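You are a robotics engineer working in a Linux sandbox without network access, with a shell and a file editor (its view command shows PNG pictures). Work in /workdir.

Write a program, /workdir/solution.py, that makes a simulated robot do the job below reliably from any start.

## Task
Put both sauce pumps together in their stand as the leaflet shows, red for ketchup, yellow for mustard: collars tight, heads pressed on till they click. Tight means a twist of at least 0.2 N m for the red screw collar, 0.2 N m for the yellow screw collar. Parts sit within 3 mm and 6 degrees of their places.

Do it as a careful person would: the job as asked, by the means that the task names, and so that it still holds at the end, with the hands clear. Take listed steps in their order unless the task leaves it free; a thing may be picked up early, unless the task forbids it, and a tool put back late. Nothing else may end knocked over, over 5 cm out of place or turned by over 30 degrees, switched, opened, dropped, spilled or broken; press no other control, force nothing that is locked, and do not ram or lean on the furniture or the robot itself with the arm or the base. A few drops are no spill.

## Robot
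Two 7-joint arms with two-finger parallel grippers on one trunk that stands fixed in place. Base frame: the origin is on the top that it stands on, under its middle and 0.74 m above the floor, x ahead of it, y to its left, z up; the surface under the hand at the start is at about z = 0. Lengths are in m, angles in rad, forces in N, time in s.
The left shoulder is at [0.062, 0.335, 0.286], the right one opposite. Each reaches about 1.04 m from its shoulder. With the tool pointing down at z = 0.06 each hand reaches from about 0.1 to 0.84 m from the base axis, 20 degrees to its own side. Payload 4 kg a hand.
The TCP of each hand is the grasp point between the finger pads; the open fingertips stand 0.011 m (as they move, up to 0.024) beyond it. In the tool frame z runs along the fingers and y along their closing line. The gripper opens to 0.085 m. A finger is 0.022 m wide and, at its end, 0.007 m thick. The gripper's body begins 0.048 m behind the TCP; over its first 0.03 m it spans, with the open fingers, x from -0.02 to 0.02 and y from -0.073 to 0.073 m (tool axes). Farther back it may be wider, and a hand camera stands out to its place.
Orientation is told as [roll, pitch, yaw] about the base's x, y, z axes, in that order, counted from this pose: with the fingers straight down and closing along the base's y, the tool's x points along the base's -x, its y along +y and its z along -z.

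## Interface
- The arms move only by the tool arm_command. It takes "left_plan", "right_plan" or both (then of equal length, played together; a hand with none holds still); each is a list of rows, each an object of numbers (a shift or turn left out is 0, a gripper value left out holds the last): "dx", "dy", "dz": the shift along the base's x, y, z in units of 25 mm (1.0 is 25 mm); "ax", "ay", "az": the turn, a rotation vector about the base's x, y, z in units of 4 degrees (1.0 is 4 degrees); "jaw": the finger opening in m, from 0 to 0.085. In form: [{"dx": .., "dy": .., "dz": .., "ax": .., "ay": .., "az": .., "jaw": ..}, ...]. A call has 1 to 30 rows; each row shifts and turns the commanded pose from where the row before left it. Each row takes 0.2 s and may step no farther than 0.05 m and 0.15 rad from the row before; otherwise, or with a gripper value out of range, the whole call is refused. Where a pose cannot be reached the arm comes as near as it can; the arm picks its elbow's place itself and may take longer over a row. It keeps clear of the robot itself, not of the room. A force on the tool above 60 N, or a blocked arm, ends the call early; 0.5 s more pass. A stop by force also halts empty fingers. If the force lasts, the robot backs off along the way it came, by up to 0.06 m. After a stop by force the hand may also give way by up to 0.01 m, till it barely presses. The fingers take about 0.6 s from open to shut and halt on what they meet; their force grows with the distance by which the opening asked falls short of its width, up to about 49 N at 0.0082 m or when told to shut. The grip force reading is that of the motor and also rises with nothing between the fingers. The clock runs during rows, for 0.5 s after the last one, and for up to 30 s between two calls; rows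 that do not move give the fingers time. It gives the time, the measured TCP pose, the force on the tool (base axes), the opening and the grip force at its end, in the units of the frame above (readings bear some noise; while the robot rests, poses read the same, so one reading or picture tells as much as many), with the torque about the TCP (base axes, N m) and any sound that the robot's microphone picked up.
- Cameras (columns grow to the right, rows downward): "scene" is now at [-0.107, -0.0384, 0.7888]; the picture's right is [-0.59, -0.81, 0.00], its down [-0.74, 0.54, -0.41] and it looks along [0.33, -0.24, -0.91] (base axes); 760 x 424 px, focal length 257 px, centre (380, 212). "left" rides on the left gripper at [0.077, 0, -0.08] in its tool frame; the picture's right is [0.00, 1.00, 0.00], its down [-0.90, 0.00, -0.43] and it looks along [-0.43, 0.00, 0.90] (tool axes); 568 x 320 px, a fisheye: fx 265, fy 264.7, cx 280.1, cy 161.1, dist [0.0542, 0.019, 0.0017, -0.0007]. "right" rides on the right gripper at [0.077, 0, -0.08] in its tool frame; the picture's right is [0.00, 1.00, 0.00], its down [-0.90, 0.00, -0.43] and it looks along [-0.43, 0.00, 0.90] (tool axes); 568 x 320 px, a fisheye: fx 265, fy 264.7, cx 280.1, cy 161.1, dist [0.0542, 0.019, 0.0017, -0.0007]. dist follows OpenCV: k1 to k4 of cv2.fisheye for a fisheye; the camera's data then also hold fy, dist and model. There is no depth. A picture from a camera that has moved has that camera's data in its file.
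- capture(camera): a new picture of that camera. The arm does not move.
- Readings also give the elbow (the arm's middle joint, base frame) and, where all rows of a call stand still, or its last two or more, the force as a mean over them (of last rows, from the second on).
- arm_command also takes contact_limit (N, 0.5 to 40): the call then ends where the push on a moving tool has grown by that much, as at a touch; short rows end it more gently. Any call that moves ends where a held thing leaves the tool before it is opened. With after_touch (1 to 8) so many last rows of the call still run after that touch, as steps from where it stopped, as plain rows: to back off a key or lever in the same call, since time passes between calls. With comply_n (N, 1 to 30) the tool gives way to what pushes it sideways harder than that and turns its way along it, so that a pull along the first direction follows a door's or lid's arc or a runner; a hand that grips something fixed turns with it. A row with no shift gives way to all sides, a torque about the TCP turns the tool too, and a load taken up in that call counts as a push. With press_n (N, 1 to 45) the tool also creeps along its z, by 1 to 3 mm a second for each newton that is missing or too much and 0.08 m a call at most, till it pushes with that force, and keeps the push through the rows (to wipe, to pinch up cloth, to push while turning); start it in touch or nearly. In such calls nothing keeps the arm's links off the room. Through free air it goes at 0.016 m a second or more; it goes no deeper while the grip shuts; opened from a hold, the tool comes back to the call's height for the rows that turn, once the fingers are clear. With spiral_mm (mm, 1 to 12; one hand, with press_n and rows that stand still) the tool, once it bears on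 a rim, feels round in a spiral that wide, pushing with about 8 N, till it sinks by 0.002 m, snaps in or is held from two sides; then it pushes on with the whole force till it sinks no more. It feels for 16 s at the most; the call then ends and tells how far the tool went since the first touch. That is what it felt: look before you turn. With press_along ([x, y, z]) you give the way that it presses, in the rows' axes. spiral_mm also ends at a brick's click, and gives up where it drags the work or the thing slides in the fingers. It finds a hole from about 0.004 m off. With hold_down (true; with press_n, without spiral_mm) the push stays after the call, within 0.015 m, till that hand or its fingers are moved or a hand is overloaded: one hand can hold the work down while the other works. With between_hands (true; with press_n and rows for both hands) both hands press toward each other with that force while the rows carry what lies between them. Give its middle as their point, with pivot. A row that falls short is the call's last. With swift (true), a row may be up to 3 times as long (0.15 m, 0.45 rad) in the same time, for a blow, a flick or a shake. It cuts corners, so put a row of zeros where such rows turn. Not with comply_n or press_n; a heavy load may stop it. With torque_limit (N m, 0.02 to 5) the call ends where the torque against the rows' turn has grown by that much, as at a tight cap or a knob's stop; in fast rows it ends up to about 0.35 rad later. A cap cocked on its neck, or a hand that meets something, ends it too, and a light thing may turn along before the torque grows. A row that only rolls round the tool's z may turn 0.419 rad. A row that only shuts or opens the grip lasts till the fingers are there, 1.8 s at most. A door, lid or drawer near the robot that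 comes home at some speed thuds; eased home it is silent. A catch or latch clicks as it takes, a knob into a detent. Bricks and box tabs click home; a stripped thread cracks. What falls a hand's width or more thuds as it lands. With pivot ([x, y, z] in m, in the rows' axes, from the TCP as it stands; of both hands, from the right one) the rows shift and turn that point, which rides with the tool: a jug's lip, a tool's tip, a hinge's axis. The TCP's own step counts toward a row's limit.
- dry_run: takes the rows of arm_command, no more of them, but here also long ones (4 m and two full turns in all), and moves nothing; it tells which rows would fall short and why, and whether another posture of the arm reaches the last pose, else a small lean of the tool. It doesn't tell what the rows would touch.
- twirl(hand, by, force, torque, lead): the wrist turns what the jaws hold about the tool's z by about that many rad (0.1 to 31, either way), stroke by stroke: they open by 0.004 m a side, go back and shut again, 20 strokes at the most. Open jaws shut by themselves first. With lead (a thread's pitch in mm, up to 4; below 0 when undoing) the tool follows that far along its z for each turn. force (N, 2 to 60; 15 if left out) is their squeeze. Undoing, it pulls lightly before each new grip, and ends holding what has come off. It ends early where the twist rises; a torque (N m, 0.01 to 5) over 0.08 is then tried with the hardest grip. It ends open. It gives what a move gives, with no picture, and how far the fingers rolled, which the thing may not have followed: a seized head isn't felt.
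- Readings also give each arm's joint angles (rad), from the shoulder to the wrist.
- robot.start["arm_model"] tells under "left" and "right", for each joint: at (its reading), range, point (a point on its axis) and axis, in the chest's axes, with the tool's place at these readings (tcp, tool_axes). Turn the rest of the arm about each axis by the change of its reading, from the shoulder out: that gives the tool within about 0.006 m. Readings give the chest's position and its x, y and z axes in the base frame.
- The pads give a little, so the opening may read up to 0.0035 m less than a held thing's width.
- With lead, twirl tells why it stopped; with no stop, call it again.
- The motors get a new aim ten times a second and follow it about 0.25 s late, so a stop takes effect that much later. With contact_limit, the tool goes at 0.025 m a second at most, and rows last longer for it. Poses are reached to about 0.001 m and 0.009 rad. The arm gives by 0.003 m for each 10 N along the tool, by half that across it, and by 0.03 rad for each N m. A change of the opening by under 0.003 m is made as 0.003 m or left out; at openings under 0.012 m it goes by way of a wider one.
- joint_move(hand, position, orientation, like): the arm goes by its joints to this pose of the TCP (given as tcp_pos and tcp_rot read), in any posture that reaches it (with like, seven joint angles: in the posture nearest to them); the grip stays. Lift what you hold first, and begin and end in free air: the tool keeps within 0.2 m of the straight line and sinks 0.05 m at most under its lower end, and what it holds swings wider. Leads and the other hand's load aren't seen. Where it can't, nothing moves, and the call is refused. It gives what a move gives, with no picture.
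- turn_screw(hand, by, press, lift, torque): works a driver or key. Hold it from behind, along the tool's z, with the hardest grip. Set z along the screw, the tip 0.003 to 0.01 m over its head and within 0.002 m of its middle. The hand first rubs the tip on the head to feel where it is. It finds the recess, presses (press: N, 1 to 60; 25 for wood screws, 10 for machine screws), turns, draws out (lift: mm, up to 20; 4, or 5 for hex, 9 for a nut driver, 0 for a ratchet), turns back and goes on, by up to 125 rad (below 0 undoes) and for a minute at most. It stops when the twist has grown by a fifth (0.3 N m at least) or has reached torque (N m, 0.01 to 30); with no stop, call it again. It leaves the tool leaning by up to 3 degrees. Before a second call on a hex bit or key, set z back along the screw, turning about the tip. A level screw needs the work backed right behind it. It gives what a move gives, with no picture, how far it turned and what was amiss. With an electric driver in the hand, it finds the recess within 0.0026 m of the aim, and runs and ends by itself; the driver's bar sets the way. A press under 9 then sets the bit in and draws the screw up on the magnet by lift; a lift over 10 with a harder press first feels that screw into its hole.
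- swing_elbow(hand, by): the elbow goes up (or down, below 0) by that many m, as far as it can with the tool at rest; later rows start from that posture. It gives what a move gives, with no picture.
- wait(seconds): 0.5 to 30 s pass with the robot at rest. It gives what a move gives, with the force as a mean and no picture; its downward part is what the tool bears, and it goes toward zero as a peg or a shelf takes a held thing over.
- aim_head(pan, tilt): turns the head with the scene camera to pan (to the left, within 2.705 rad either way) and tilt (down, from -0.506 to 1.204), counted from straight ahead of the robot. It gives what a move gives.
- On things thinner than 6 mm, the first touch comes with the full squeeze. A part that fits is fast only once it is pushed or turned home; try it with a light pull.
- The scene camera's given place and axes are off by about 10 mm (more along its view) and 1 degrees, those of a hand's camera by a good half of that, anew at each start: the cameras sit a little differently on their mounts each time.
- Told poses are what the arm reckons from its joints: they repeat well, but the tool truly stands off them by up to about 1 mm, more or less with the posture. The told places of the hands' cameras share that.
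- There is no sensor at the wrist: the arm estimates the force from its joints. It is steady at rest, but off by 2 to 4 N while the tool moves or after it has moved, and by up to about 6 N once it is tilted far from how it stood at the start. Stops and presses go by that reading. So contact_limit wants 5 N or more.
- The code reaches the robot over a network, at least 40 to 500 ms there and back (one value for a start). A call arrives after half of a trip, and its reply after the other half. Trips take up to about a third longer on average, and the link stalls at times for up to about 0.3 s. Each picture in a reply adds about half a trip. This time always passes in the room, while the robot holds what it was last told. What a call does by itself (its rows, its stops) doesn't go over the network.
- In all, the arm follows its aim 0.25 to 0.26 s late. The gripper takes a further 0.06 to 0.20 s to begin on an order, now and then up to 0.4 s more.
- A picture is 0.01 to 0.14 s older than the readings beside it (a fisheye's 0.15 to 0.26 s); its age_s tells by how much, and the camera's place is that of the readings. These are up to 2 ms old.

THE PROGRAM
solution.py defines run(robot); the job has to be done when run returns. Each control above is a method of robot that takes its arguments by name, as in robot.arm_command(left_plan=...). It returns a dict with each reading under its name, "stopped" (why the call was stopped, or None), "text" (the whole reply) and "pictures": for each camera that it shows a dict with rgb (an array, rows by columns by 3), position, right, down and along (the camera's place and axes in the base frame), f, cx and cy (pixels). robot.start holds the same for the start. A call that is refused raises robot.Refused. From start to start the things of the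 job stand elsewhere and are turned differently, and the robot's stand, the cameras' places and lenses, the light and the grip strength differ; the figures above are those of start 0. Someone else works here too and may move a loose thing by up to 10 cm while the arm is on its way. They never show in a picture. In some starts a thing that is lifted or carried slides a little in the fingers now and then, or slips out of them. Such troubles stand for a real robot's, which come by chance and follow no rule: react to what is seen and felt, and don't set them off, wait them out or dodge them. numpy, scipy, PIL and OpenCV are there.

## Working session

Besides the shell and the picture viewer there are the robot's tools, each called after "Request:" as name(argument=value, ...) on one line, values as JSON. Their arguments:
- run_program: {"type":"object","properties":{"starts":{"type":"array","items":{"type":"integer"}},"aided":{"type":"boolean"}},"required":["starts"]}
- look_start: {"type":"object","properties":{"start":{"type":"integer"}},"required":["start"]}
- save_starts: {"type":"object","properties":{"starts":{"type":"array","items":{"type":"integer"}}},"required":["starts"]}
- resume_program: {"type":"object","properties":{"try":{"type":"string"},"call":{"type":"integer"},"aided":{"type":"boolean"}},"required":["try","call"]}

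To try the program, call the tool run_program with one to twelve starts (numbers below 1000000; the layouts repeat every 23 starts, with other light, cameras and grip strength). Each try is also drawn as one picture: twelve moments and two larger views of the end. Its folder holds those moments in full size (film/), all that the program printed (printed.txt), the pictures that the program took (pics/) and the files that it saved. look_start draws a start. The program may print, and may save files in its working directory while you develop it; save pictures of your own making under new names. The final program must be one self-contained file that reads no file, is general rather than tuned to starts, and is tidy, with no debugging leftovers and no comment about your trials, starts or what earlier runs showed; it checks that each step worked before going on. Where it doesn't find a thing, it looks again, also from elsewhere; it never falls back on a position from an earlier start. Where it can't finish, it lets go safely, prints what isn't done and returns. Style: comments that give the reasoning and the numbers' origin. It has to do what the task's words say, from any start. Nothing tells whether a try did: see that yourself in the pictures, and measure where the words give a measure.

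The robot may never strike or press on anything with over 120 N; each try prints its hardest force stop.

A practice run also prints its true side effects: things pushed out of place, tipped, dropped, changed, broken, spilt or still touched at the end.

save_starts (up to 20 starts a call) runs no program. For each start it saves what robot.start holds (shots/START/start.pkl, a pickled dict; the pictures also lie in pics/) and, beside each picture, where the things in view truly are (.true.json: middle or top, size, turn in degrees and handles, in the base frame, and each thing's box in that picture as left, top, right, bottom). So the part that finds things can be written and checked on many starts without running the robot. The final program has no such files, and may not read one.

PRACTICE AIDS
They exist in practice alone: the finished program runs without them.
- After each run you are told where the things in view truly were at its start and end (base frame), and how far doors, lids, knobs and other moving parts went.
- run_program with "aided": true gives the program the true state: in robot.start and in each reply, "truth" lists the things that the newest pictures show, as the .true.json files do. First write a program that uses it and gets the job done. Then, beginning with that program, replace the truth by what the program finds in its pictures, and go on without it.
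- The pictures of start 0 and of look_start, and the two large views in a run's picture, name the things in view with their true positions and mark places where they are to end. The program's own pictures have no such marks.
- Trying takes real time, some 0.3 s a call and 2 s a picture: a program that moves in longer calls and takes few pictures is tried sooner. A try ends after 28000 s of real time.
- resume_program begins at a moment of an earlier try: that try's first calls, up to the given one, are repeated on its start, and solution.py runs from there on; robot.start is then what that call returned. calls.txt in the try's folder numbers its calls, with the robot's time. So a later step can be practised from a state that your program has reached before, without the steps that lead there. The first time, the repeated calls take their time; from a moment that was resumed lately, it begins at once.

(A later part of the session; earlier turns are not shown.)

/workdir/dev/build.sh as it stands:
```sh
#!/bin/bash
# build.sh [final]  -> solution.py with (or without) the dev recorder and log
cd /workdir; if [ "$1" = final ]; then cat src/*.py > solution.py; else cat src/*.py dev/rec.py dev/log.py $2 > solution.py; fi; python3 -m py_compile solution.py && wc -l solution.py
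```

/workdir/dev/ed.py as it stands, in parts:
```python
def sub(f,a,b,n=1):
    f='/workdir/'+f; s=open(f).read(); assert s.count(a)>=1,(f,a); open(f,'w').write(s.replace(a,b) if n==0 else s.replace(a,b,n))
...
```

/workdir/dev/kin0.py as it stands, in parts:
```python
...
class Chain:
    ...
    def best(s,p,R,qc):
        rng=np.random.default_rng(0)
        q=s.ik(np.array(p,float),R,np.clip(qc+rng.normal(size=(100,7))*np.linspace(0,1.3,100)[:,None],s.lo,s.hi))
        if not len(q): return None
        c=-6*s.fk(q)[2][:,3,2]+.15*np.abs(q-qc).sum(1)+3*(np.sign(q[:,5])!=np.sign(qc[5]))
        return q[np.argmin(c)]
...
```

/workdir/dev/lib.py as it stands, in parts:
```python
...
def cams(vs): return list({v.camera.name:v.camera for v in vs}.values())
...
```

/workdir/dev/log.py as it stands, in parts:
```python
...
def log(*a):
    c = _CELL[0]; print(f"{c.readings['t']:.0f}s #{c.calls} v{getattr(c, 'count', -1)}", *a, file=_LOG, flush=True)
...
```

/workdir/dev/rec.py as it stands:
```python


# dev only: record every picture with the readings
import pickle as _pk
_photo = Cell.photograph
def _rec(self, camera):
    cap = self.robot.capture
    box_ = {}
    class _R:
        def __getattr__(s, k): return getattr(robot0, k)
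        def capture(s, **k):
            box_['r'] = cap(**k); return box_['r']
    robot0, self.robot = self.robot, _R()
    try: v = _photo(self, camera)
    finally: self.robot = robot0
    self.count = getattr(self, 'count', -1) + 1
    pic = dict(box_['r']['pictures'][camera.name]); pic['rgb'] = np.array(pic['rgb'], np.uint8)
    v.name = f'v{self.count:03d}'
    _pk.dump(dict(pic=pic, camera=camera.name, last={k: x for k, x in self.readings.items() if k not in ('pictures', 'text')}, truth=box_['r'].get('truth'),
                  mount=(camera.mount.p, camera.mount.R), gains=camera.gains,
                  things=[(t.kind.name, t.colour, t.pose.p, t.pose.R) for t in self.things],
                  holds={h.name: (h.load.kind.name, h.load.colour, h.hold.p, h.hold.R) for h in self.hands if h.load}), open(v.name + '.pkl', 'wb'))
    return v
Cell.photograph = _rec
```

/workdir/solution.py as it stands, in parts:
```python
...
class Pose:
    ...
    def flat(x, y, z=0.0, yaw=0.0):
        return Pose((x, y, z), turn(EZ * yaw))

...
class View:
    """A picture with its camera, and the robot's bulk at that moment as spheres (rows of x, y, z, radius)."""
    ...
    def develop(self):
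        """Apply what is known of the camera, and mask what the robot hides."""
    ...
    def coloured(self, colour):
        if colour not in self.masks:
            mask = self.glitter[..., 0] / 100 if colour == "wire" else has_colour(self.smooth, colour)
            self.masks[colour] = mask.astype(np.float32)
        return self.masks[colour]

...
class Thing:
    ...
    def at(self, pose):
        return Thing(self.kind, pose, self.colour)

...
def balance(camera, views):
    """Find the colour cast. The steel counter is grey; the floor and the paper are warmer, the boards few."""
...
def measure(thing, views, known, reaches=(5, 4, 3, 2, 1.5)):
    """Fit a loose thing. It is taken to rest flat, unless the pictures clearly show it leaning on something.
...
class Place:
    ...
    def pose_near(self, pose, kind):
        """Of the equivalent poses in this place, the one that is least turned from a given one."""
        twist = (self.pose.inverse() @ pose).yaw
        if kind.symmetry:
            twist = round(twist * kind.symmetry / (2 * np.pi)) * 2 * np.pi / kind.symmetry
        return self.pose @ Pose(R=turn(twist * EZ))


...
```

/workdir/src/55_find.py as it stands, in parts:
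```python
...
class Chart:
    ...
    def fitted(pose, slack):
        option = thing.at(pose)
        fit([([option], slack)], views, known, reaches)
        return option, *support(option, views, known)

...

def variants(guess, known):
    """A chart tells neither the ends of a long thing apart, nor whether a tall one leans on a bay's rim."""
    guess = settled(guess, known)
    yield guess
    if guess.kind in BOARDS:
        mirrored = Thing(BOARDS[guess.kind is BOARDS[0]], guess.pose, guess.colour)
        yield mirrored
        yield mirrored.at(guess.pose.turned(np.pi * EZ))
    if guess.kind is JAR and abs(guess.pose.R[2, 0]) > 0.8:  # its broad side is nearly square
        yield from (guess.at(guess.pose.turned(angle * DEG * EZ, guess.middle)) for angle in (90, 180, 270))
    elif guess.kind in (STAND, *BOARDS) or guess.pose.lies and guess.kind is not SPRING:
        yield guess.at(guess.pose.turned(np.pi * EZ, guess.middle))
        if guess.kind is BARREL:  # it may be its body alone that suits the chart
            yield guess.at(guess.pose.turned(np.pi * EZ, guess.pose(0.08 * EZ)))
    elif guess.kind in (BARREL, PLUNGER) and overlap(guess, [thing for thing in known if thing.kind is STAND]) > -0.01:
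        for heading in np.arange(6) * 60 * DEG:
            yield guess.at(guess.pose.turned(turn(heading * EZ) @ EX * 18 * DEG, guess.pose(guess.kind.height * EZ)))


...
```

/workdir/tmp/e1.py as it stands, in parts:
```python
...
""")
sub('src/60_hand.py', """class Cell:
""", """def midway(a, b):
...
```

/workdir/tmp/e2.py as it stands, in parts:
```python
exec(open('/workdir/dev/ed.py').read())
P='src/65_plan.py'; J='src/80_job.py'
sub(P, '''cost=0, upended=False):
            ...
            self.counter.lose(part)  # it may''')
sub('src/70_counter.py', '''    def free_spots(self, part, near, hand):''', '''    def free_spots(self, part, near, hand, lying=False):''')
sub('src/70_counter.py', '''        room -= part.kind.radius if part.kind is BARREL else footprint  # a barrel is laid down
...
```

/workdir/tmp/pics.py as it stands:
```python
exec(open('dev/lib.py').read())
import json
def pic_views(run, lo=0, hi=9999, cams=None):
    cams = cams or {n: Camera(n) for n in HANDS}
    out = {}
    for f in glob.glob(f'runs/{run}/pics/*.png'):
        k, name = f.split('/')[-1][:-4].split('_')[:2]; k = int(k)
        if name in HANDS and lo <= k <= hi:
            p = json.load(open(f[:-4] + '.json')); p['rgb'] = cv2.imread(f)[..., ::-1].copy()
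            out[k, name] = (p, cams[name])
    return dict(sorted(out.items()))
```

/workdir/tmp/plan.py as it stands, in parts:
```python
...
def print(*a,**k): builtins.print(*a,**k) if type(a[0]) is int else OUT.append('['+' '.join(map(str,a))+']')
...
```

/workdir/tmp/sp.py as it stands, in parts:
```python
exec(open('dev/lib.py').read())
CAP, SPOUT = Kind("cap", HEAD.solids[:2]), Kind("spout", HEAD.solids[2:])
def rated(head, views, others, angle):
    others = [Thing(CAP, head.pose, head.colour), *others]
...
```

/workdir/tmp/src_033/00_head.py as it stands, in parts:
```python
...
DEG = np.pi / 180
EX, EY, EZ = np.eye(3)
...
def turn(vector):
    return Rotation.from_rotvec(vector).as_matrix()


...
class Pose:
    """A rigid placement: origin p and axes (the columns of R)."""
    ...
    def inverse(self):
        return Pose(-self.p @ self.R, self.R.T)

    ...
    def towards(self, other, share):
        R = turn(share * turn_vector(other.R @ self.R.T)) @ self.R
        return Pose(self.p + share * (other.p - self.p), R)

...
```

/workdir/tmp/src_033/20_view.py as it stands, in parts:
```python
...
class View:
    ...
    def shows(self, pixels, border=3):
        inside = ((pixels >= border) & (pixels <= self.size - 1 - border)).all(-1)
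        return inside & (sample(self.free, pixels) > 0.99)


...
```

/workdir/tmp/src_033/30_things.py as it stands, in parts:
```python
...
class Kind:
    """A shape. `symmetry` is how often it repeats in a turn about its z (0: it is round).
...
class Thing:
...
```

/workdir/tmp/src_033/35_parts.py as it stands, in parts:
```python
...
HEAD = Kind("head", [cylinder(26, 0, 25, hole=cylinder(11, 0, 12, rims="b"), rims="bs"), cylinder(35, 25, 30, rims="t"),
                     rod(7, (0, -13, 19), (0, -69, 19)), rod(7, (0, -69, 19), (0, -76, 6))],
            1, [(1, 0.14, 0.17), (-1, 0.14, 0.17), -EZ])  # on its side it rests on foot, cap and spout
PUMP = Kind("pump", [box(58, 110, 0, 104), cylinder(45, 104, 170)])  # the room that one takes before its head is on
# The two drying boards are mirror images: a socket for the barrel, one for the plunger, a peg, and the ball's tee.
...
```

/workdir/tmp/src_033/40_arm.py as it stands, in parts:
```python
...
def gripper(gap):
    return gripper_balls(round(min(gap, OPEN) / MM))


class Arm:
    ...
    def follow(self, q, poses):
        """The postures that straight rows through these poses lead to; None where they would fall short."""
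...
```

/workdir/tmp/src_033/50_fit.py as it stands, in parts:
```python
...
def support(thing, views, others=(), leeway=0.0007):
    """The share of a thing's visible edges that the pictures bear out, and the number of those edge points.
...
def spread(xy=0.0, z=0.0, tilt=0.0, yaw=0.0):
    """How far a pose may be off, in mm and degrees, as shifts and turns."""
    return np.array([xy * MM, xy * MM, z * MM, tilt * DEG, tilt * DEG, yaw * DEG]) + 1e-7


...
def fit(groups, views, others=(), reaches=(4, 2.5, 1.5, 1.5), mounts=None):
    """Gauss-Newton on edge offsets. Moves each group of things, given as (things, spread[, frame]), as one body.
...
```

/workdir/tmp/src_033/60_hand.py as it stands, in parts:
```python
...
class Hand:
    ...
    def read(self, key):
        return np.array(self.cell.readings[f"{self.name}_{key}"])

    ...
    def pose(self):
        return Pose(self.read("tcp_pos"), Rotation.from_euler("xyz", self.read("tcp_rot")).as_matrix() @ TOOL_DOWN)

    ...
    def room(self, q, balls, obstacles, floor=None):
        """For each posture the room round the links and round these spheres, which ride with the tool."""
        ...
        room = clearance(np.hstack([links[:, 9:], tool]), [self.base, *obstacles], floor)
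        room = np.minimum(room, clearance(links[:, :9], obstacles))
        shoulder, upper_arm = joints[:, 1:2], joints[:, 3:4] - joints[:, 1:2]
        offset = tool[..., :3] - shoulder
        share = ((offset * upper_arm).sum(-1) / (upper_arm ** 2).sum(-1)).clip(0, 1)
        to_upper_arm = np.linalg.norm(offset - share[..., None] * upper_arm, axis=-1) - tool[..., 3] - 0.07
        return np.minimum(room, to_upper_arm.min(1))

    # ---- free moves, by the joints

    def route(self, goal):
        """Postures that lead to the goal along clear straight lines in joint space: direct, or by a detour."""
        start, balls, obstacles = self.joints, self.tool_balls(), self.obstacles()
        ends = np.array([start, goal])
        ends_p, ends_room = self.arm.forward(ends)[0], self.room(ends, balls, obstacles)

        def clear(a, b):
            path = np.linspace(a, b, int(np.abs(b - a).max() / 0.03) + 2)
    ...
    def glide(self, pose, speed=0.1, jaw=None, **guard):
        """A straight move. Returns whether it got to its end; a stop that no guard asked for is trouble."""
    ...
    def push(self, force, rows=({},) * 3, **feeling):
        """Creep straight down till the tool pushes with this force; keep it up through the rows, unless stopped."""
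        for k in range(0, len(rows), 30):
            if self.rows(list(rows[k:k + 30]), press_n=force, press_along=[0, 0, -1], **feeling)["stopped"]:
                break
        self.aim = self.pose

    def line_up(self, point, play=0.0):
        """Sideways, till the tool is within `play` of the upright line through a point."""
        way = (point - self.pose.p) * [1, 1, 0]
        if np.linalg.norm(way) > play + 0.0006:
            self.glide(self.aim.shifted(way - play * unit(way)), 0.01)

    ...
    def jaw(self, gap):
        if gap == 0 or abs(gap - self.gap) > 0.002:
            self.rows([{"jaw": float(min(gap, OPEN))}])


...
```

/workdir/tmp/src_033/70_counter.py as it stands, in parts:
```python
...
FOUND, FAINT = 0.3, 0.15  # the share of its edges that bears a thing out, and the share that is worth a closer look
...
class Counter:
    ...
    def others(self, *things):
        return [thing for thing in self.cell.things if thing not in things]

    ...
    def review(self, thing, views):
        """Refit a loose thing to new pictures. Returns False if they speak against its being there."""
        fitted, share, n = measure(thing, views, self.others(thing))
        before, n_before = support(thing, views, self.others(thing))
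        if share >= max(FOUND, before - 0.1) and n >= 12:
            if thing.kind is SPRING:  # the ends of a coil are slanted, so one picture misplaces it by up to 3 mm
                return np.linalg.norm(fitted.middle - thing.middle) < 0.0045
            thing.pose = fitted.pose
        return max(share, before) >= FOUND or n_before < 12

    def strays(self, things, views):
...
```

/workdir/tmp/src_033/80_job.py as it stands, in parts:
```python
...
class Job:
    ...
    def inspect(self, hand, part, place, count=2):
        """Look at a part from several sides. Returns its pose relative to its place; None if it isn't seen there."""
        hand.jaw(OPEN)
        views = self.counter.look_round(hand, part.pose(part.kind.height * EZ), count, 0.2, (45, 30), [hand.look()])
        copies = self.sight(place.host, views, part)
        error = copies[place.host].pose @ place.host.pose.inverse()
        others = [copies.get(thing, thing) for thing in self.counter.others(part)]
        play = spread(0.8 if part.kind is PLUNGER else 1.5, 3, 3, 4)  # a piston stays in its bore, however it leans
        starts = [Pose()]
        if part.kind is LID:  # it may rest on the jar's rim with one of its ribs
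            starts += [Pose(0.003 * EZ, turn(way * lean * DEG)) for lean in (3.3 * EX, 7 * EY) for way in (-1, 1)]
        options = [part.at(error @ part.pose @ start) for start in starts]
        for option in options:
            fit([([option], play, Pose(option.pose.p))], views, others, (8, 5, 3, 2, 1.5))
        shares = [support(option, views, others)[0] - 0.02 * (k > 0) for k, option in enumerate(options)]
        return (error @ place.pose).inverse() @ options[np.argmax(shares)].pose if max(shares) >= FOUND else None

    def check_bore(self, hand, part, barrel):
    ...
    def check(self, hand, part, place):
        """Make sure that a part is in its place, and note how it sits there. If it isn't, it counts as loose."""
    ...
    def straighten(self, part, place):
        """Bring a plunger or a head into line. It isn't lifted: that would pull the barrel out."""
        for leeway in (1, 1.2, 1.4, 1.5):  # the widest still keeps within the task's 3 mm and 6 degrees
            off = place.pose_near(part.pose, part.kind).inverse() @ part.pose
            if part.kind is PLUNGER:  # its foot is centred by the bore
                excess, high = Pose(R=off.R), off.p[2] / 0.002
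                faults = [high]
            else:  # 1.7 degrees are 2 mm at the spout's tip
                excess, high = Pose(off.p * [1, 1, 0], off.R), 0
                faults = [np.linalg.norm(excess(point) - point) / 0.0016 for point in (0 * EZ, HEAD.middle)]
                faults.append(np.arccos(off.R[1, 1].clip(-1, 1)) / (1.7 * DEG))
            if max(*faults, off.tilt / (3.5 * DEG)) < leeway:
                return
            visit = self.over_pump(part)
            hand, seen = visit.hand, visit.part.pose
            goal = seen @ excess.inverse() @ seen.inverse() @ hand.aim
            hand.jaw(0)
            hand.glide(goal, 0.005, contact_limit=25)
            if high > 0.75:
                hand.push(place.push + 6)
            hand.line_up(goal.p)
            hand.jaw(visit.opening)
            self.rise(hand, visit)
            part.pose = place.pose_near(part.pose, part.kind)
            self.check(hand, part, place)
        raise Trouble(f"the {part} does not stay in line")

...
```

```bash
cd /workdir && python3 - <<'E'
exec(open('dev/ed.py').read())
sub('src/35_parts.py', '''PUMP = Kind("pump"''', '''CAP, SPOUT = Kind("cap", HEAD.solids[:2]), Kind("spout", HEAD.solids[2:])
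PUMP = Kind("pump"''')
sub('src/55_find.py', '''def variants(guess, known):''', '''def find_spout(head, views, known):
    """A head's round cap fits in any turn, so turn it to where its spout shows. Returns whether that shows at all."""
    known = [Thing(CAP, head.pose, head.colour), *known]

    def rated(angle):
        spout = Thing(SPOUT, head.pose @ Pose(R=turn(angle * DEG * EZ)), head.colour)
        fit([([spout], spread(0.5, 0.5, 1, 5), head.pose)], views, known, (6, 3, 1.5))
        share, n = support(spout, views, known)
        return share * n / (n + 10), (head.pose.inverse() @ spout.pose).yaw

    enough = 0.4  # where it is, a spout rates over 0.55; anywhere else, under 0.2
    if rated(0)[0] > enough:
        return True
    share, angle = max(map(rated, range(0, 360, 10)))
    if share > enough:
        head.pose = head.pose @ Pose(R=turn(angle * EZ))
    return share > enough


def variants(guess, known):''')
sub('src/70_counter.py', '''                return np.linalg.norm(fitted.middle - thing.middle) < 0.0045
''', '''                return np.linalg.norm(fitted.middle - thing.middle) < 0.0045
            if thing.kind is HEAD:  # its spout may have been hidden when it was found
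                find_spout(fitted, views, self.others(thing))
''')
sub('src/80_job.py', '''        return (error @ place.pose).inverse() @ options[np.argmax(shares)].pose if max(shares) >= FOUND else None
''', '''        best = options[np.argmax(shares)]
        if max(shares) < FOUND or part.kind is HEAD and not find_spout(best, views, others):
            return None
        return (error @ place.pose).inverse() @ best.pose
''')
sub('src/80_job.py', "for leeway in (1, 1.2, 1.4, 1.5):  # the widest", "for leeway in np.linspace(1, 1.5, 6):  # the widest")
sub('src/80_job.py', '''            goal = seen @ excess.inverse() @ seen.inverse() @ hand.aim
            hand.jaw(0)
            hand.glide(goal, 0.005, contact_limit=25)
            if high > 0.75:
                hand.push(place.push + 6)
            hand.line_up(goal.p)
''', '''            # A spout that is far out is led round in an arc, as far as there is room; the next pass does the rest.
            shares = np.linspace(0, 1, int(abs(off.yaw) / (10 * DEG)) + 2)[1:]
            way = [seen @ Pose().towards(excess, share).inverse() @ seen.inverse() @ hand.aim for share in shares]
            while len(way) > 1 and not hand.can_follow(way, part):
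                del way[-1]
            hand.jaw(0)
            if all(hand.glide(goal, 0.005, contact_limit=25) for goal in way):
                if high > 0.75:
                    hand.push(place.push + 6)
                hand.line_up(way[-1].p)
''')
sub('src/60_hand.py', '''    # ---- free moves, by the joints
''', '''    def can_follow(self, poses, part):
        """Whether straight moves through these poses are within reach, and clear of all things but this part."""
        path, obstacles = self.arm.follow(self.joints, poses), [thing for thing in self.obstacles() if thing is not part]
        return path is not None and self.room(path, gripper(self.gap), obstacles, 0).min() > 0.005

    # ---- free moves, by the joints
''')
E
python3 dev/lint.py; awk 'length>120{print FILENAME": "FNR}' src/*.py; sed -n 520,560p src/80_job.py
```

```text
src/60_hand.py: 133
            self.cell.heard = ""
            raise Trouble(f"the {head} has not clicked home")
        self.clicked.add(head)

    def straighten(self, part, place):
        """Bring a plunger or a head into line. It isn't lifted: that would pull the barrel out."""
        for leeway in np.linspace(1, 1.5, 6):  # the widest still keeps within the task's 3 mm and 6 degrees
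            off = place.pose_near(part.pose, part.kind).inverse() @ part.pose
            if part.kind is PLUNGER:  # its foot is centred by the bore
                excess, high = Pose(R=off.R), off.p[2] / 0.002
                faults = [high]
            else:  # 1.7 degrees are 2 mm at the spout's tip
                excess, high = Pose(off.p * [1, 1, 0], off.R), 0
                faults = [np.linalg.norm(excess(point) - point) / 0.0016 for point in (0 * EZ, HEAD.middle)]
                faults.append(np.arccos(off.R[1, 1].clip(-1, 1)) / (1.7 * DEG))
            if max(*faults, off.tilt / (3.5 * DEG)) < leeway:
                return
            visit = self.over_pump(part)
            hand, seen = visit.hand, visit.part.pose
            # A spout that is far out is led round in an arc, as far as there is room; the next pass does the rest.
            shares = np.linspace(0, 1, int(abs(off.yaw) / (10 * DEG)) + 2)[1:]
            way = [seen @ Pose().towards(excess, share).inverse() @ seen.inverse() @ hand.aim for share in shares]
            while len(way) > 1 and not hand.can_follow(way, part):
                del way[-1]
            hand.jaw(0)
            if all(hand.glide(goal, 0.005, contact_limit=25) for goal in way):
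                if high > 0.75:
                    hand.push(place.push + 6)
                hand.line_up(way[-1].p)
            hand.jaw(visit.opening)
            self.rise(hand, visit)
            part.pose = place.pose_near(part.pose, part.kind)
            self.check(hand, part, place)
        raise Trouble(f"the {part} does not stay in line")

    def step(self, kind, sauce):
        if kind is JAR:
            self.counter.search_nearby()
            self.clear_stand()
        if kind not in self.pumps[sauce]:
            self.put_in(kind, sauce)
```

```bash
cd /workdir && python3 - <<'E'
exec(open('dev/ed.py').read())
sub('src/60_hand.py', '''        path, obstacles = self.arm.follow(self.joints, poses), [thing for thing in self.obstacles() if thing is not part]
''', '''        path = self.arm.follow(self.joints, poses)
        obstacles = [thing for thing in self.obstacles() if thing is not part]
''')
sub('src/80_job.py', '''            part.pose = place.pose_near(part.pose, part.kind)
            self.check(hand, part, place)
''', '''            still_turned = Pose(R=turn((1 - shares[len(way) - 1]) * off.yaw * EZ))
            part.pose = place.pose_near(part.pose, part.kind) @ still_turned
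            self.check(hand, part, place)
''')
E
cat > dev/yaw.py <<'E'

# dev only: the yellow head is put on with its spout turned wrongly, unknown to the program
_place_of, _put_in, _chk = Job.place_of, Job.put_in, Job.check
def _wrong(self, kind, sauce):
    place = _place_of(self, kind, sauce)
    if kind is HEAD and sauce == 'yellow':
        k = int(abs(self.cell.robot.start['left_tcp_pos'][0] + 3 * self.cell.robot.start['right_tcp_pos'][1]) * 1e4) % 6
        angle = (-170, -100, -45, 60, 120, 175)[k]; log('WRONG YAW', angle)
        place.yaw += angle * DEG; self._forget = True
    return place
def _check(self, hand, part, place):
    if part.kind is HEAD and getattr(self, '_forget', False):
        self._forget = False; part.pose = place.pose_near(part.pose, HEAD)
    return _chk(self, hand, part, place)
Job.place_of, Job.check = _wrong, _check
E
python3 dev/lint.py; awk 'length>120{print FILENAME": "FNR}' src/*.py
cat > tmp/h250b.py <<'E'
exec(open('tmp/pics.py').read())
# the three looks before the grasp in 250, with a belief whose spout points anywhere
P = pic_views('033_start250', 975, 990); vs=[View(p,c,np.array([[0,0,-5,.01]])) for p,c in P.values()]
for c in cams(vs): balance(c,vs)
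for v in vs: v.develop()
v=vs[0]; m=v.coloured('red')
h=Thing(HEAD,Pose.flat(0.606,0.026,0,-90*DEG),'red'); fit([([h],spread(8,.1,.1,8))],[v],[],(12,8,5,3,2)); print(list(P),h.pose.p,h.pose.yaw/DEG,support(h,[v]))
for a in (0,17,60,107,180,-100):
    t=measure(h.at(h.pose@Pose(R=turn(a*DEG*EZ))),[v],[]); s=t[1]; t=t[0]
    print(a,f'share {s:.2f}',find_spout(t,[v],[]),f'{t.pose.yaw/DEG:.1f}')
E
python3 tmp/h250b.py; dev/build.sh dev dev/yaw.py
```

```text
[(979, 'left'), (982, 'left'), (986, 'left')] [ 0.612  0.03  -0.   ] -92.33128249411746 (np.float64(0.8566254919576324), 74.0)
0 share 0.84 True -92.5
17 share 0.40 True -92.1
60 share 0.38 True -92.0
107 share 0.39 True -92.1
180 share 0.37 True -92.0
-100 share 0.43 True -92.1
2779 solution.py
```

Request:
run_program(starts=[245,250,253,254,256,243], aided=true)

```text
start 245: the program ran to its end; ended at 1799 s after 1047 calls; force stops 0; side effects: none; picture: runs/034_start245/film.png
truly, at the start (base frame, m): sauce jar middle [0.747, -0.413, 0.05], turned 3.0 degrees; red jar lid middle [0.923, -0.347, 0.013], turned -142.0 degrees; pump barrel middle [0.824, -0.168, 0.057], turned -114.0 degrees; valve ball middle [0.608, -0.236, 0.027], turned 115.0 degrees; pump spring middle [0.593, -0.11, 0.026], turned 42.0 degrees; red plunger middle [0.789, -0.11, 0.033], turned -112.0 degrees; sauce jar middle [0.112, 0.175, 0.05], turned -11.0 degrees; yellow jar lid middle [0.392, 0.246, 0.013], turned -10.0 degrees; pump barrel middle [0.496, 0.174, 0.057], turned -134.0 degrees; valve ball middle [0.341, 0.11, 0.027], turned 137.0 degrees; pump spring middle [0.243, -0.018, 0.02], turned -143.0 degrees; yellow plunger middle [0.556, 0.033, 0.033], turned 103.0 degrees; red screw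 collar middle [0.459, -0.211, 0.012], turned 148.0 degrees; red pump head middle [0.712, -0.056, 0.015], turned -180.0 degrees; yellow screw collar middle [0.192, 0.259, 0.012], turned -176.0 degrees; yellow pump head middle [0.267, 0.333, 0.015], turned 43.0 degrees
truly, at the end (base frame, m): sauce jar middle [0.531, -0.108, 0.056], turned -45.0 degrees; red jar lid middle [0.531, -0.108, 0.112], turned -46.0 degrees; sauce jar middle [0.458, -0.034, 0.056], turned 136.0 degrees; yellow jar lid middle [0.458, -0.034, 0.112], turned -44.0 degrees; pump barrel middle [0.531, -0.109, 0.07], turned -156.0 degrees; valve ball middle [0.458, -0.034, 0.073], turned 65.0 degrees; pump spring middle [0.457, -0.034, 0.089], turned 178.0 degrees; yellow plunger middle [0.458, -0.034, 0.142], turned 147.0 degrees; red screw collar middle [0.531, -0.108, 0.125], turned 148.0 degrees; red pump head middle [0.552, -0.087, 0.179], turned 134.0 degrees; yellow screw collar middle [0.458, -0.034, 0.125], turned 166.0 degrees; yellow pump head middle [0.48, -0.012, 0.177], turned 135.0 degrees
red pump: done
yellow pump: done

start 250: the program ran to its end; ended at 2227 s after 1251 calls; force stops 0; side effects: none; picture: runs/034_start250/film.png
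truly, at the start (base frame, m): sauce jar middle [1.016, 0.037, 0.05], turned 108.0 degrees; red jar lid middle [1.031, 0.203, 0.013], turned -168.0 degrees; pump barrel middle [0.637, 0.017, 0.057], turned -149.0 degrees; pump spring middle [0.714, 0.229, 0.02], turned 74.0 degrees; red plunger middle [0.728, 0.286, 0.033], turned -115.0 degrees; sauce jar middle [0.119, 0.057, 0.05], turned -174.0 degrees; yellow jar lid middle [0.202, 0.33, 0.013], turned 144.0 degrees; pump barrel middle [0.367, -0.019, 0.057], turned -54.0 degrees; valve ball middle [0.328, 0.154, 0.027], turned 147.0 degrees; pump spring middle [0.078, 0.212, 0.02], turned -52.0 degrees; yellow plunger middle [0.393, 0.214, 0.033], turned 0.0 degrees; red screw collar middle [0.684, 0.119, 0.015], turned -167.0 degrees; red pump head middle [0.558, 0.031, 0.015], turned -154.0 degrees; yellow screw collar middle [0.403, 0.312, 0.012], turned -103.0 degrees; yellow pump head middle [0.529, 0.265, 0.015], turned 123.0 degrees; drying board middle [0.27, 0.157, 0.02], turned 147.0 degrees
truly, at the end (base frame, m): sauce jar middle [0.498, 0.151, 0.056], turned 0.0 degrees; red jar lid middle [0.602, 0.149, 0.112], turned -179.0 degrees; red plunger middle [0.602, 0.149, 0.142], turned -126.0 degrees; sauce jar middle [0.602, 0.149, 0.056], turned 0.0 degrees; yellow jar lid middle [0.498, 0.15, 0.112], turned 179.0 degrees; yellow plunger middle [0.498, 0.151, 0.142], turned -60.0 degrees; red screw collar middle [0.602, 0.149, 0.125], turned -177.0 degrees; red pump head middle [0.602, 0.18, 0.179], turned 180.0 degrees; yellow screw collar middle [0.498, 0.15, 0.125], turned -125.0 degrees; yellow pump head middle [0.498, 0.182, 0.177], turned 179.0 degrees
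red jar: the jar is not where it was
red head: the red head has not clicked home
red head: the red head does not stay in line
red pump: done
yellow pump: done

start 253: the program ran to its end; ended at 1578 s after 949 calls; force stops 0; side effects: none; picture: runs/034_start253/film.png
truly, at the start (base frame, m): sauce jar middle [0.066, -0.161, 0.05], turned -20.0 degrees; red jar lid middle [0.207, -0.29, 0.013], turned 89.0 degrees; pump barrel middle [0.529, -0.284, 0.057], turned -83.0 degrees; valve ball middle [0.33, -0.11, 0.027], turned 15.0 degrees; pump spring middle [0.266, 0.001, 0.009], turned -5.0 degrees; red plunger middle [0.466, -0.03, 0.033], turned -17.0 degrees; sauce jar middle [0.955, -0.11, 0.05], turned -165.0 degrees; yellow jar lid middle [0.922, -0.297, 0.013], turned 79.0 degrees; pump barrel middle [1.05, -0.125, 0.057], turned 43.0 degrees; valve ball middle [0.732, -0.112, 0.027], turned 7.0 degrees; pump spring middle [0.586, -0.273, 0.02], turned -169.0 degrees; yellow plunger middle [0.789, -0.361, 0.033], turned -121.0 degrees; red screw collar middle [0.419, -0.121, 0.015], turned 98.0 degrees; red pump head middle [0.362, -0.288, 0.015], turned 175.0 degrees; yellow screw collar middle [0.554, -0.048, 0.012], turned 71.0 degrees; yellow pump head middle [0.762, -0.209, 0.015], turned 124.0 degrees
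truly, at the end (base frame, m): sauce jar middle [0.601, -0.15, 0.056], turned 0.0 degrees; red jar lid middle [0.498, -0.151, 0.112], turned -178.0 degrees; pump barrel middle [0.499, -0.15, 0.071], turned -63.0 degrees; valve ball middle [0.6, -0.15, 0.073], turned -5.0 degrees; red plunger middle [0.498, -0.15, 0.142], turned -25.0 degrees; sauce jar middle [0.498, -0.15, 0.056], turned -180.0 degrees; yellow jar lid middle [0.601, -0.15, 0.112], turned 180.0 degrees; pump barrel middle [0.6, -0.15, 0.071], turned 95.0 degrees; pump spring middle [0.498, -0.15, 0.089], turned -151.0 degrees; yellow plunger middle [0.6, -0.15, 0.142], turned 31.0 degrees; red screw collar middle [0.498, -0.151, 0.125], turned 73.0 degrees; red pump head middle [0.498, -0.181, 0.178], turned 0.0 degrees; yellow screw collar middle [0.601, -0.15, 0.125], turned 35.0 degrees; yellow pump head middle [0.601, -0.181, 0.178], turned 0.0 degrees
red pump: done
yellow pump: done

start 254: the program ran to its end; ended at 1730 s after 1004 calls; force stops 0; side effects: none; picture: runs/034_start254/film.png
truly, at the start (base frame, m): sauce jar middle [0.839, -0.235, 0.05], turned 135.0 degrees; red jar lid middle [0.724, -0.135, 0.013], turned -154.0 degrees; pump barrel middle [0.39, -0.186, 0.057], turned 110.0 degrees; valve ball middle [0.617, -0.248, 0.027], turned 122.0 degrees; pump spring middle [0.728, -0.026, 0.02], turned 81.0 degrees; red plunger middle [0.362, -0.105, 0.008], turned -48.0 degrees; sauce jar middle [0.121, 0.138, 0.05], turned -168.0 degrees; yellow jar lid middle [0.201, 0.298, 0.013], turned 126.0 degrees; pump barrel middle [0.511, -0.063, 0.063], turned 126.0 degrees; valve ball middle [0.355, 0.038, 0.027], turned 150.0 degrees; pump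 spring middle [0.302, 0.231, 0.02], turned 49.0 degrees; yellow plunger middle [0.591, 0.074, 0.033], turned 135.0 degrees; red screw collar middle [0.819, -0.372, 0.012], turned 20.0 degrees; red pump head middle [0.645, 0.002, 0.015], turned 154.0 degrees; yellow screw collar middle [0.418, 0.188, 0.012], turned 109.0 degrees; yellow pump head middle [0.535, 0.128, 0.015], turned -67.0 degrees
truly, at the end (base frame, m): sauce jar middle [0.533, -0.107, 0.056], turned 135.0 degrees; red jar lid middle [0.533, -0.107, 0.112], turned -46.0 degrees; sauce jar middle [0.459, -0.033, 0.056], turned 135.0 degrees; yellow jar lid middle [0.459, -0.033, 0.112], turned 135.0 degrees; yellow plunger middle [0.459, -0.032, 0.142], turned 64.0 degrees; red screw collar middle [0.533, -0.107, 0.125], turned 49.0 degrees; red pump head middle [0.553, -0.086, 0.179], turned 136.0 degrees; yellow screw collar middle [0.459, -0.033, 0.125], turned 71.0 degrees; yellow pump head middle [0.481, -0.01, 0.178], turned 135.0 degrees
red pump: done
yellow pump: done

start 256: the program ran to its end; ended at 1434 s after 886 calls; force stops 0; side effects: none; picture: runs/034_start256/film.png
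truly, at the start (base frame, m): sauce jar middle [0.294, -0.386, 0.05], turned -172.0 degrees; red jar lid middle [0.598, -0.379, 0.013], turned 163.0 degrees; pump barrel middle [0.389, -0.365, 0.057], turned 174.0 degrees; valve ball middle [0.422, -0.134, 0.027], turned 81.0 degrees; pump spring middle [0.649, -0.152, 0.02], turned -33.0 degrees; red plunger middle [0.356, 0.096, 0.033], turned 62.0 degrees; sauce jar middle [0.474, 0.531, 0.05], turned -6.0 degrees; yellow jar lid middle [0.547, 0.39, 0.013], turned 53.0 degrees; pump barrel middle [0.443, 0.088, 0.063], turned -40.0 degrees; valve ball middle [0.369, 0.247, 0.027], turned 67.0 degrees; pump spring middle [0.573, 0.191, 0.02], turned 35.0 degrees; yellow plunger middle [0.338, 0.143, 0.033], turned 103.0 degrees; red screw collar middle [0.585, -0.008, 0.012], turned -53.0 degrees; red pump head middle [0.522, -0.144, 0.015], turned -57.0 degrees; yellow screw collar middle [0.386, 0.502, 0.012], turned 43.0 degrees; yellow pump head middle [0.61, 0.088, 0.015], turned 56.0 degrees
truly, at the end (base frame, m): sauce jar middle [0.45, -0.002, 0.056], turned -89.0 degrees; red jar lid middle [0.45, -0.002, 0.112], turned -90.0 degrees; red plunger middle [0.45, -0.002, 0.142], turned 35.0 degrees; sauce jar middle [0.45, 0.101, 0.056], turned -90.0 degrees; yellow jar lid middle [0.45, 0.101, 0.112], turned 91.0 degrees; yellow plunger middle [0.451, 0.101, 0.142], turned 26.0 degrees; red screw collar middle [0.45, -0.002, 0.125], turned -53.0 degrees; red pump head middle [0.481, -0.002, 0.179], turned 89.0 degrees; yellow screw collar middle [0.45, 0.101, 0.125], turned -21.0 degrees; yellow pump head middle [0.481, 0.101, 0.178], turned 90.0 degrees
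red jar: the barrel slipped out of the fingers
red barrel: the barrel is not where it was
red barrel: the barrel lies otherwise than it seemed from afar
red pump: done
yellow pump: done

start 243: the program ran to its end; ended at 2029 s after 1093 calls; force stops 0; side effects: none; picture: runs/034_start243/film.png
truly, at the start (base frame, m): sauce jar middle [0.028, -0.11, 0.05], turned 107.0 degrees; red jar lid middle [-0.042, -0.213, 0.013], turned 100.0 degrees; pump barrel middle [0.287, -0.085, 0.023], turned 121.0 degrees; valve ball middle [0.26, -0.116, 0.027], turned 2.0 degrees; pump spring middle [0.349, -0.288, 0.02], turned -49.0 degrees; red plunger middle [0.254, 0.011, 0.033], turned -56.0 degrees; sauce jar middle [0.882, -0.054, 0.05], turned -165.0 degrees; yellow jar lid middle [0.908, -0.181, 0.013], turned 105.0 degrees; pump barrel middle [0.538, -0.02, 0.057], turned -99.0 degrees; pump spring middle [0.556, -0.25, 0.02], turned -90.0 degrees; yellow plunger middle [0.468, -0.289, 0.033], turned 143.0 degrees; red screw collar middle [0.211, -0.151, 0.019], turned -107.0 degrees; red pump head middle [0.193, -0.291, 0.015], turned 77.0 degrees; yellow screw collar middle [0.694, -0.027, 0.012], turned 180.0 degrees; yellow pump head middle [0.725, -0.298, 0.015], turned -138.0 degrees; leaflet middle [0.373, 0.156, 0.133], turned 0.0 degrees
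truly, at the end (base frame, m): sauce jar middle [0.398, -0.15, 0.056], turned 0.0 degrees; red jar lid middle [0.398, -0.15, 0.112], turned -1.0 degrees; red plunger middle [0.397, -0.15, 0.142], turned -98.0 degrees; sauce jar middle [0.502, -0.151, 0.056], turned -180.0 degrees; yellow jar lid middle [0.502, -0.151, 0.112], turned 179.0 degrees; yellow plunger middle [0.502, -0.151, 0.142], turned -164.0 degrees; red screw collar middle [0.398, -0.15, 0.125], turned -107.0 degrees; red pump head middle [0.397, -0.18, 0.178], turned 0.0 degrees; yellow screw collar middle [0.502, -0.151, 0.125], turned 176.0 degrees; yellow pump head middle [0.502, -0.182, 0.178], turned 0.0 degrees
yellow jar: the yellow lid is not where it was
yellow jar: the jar does not go into its place
red pump: done
yellow pump: done
```

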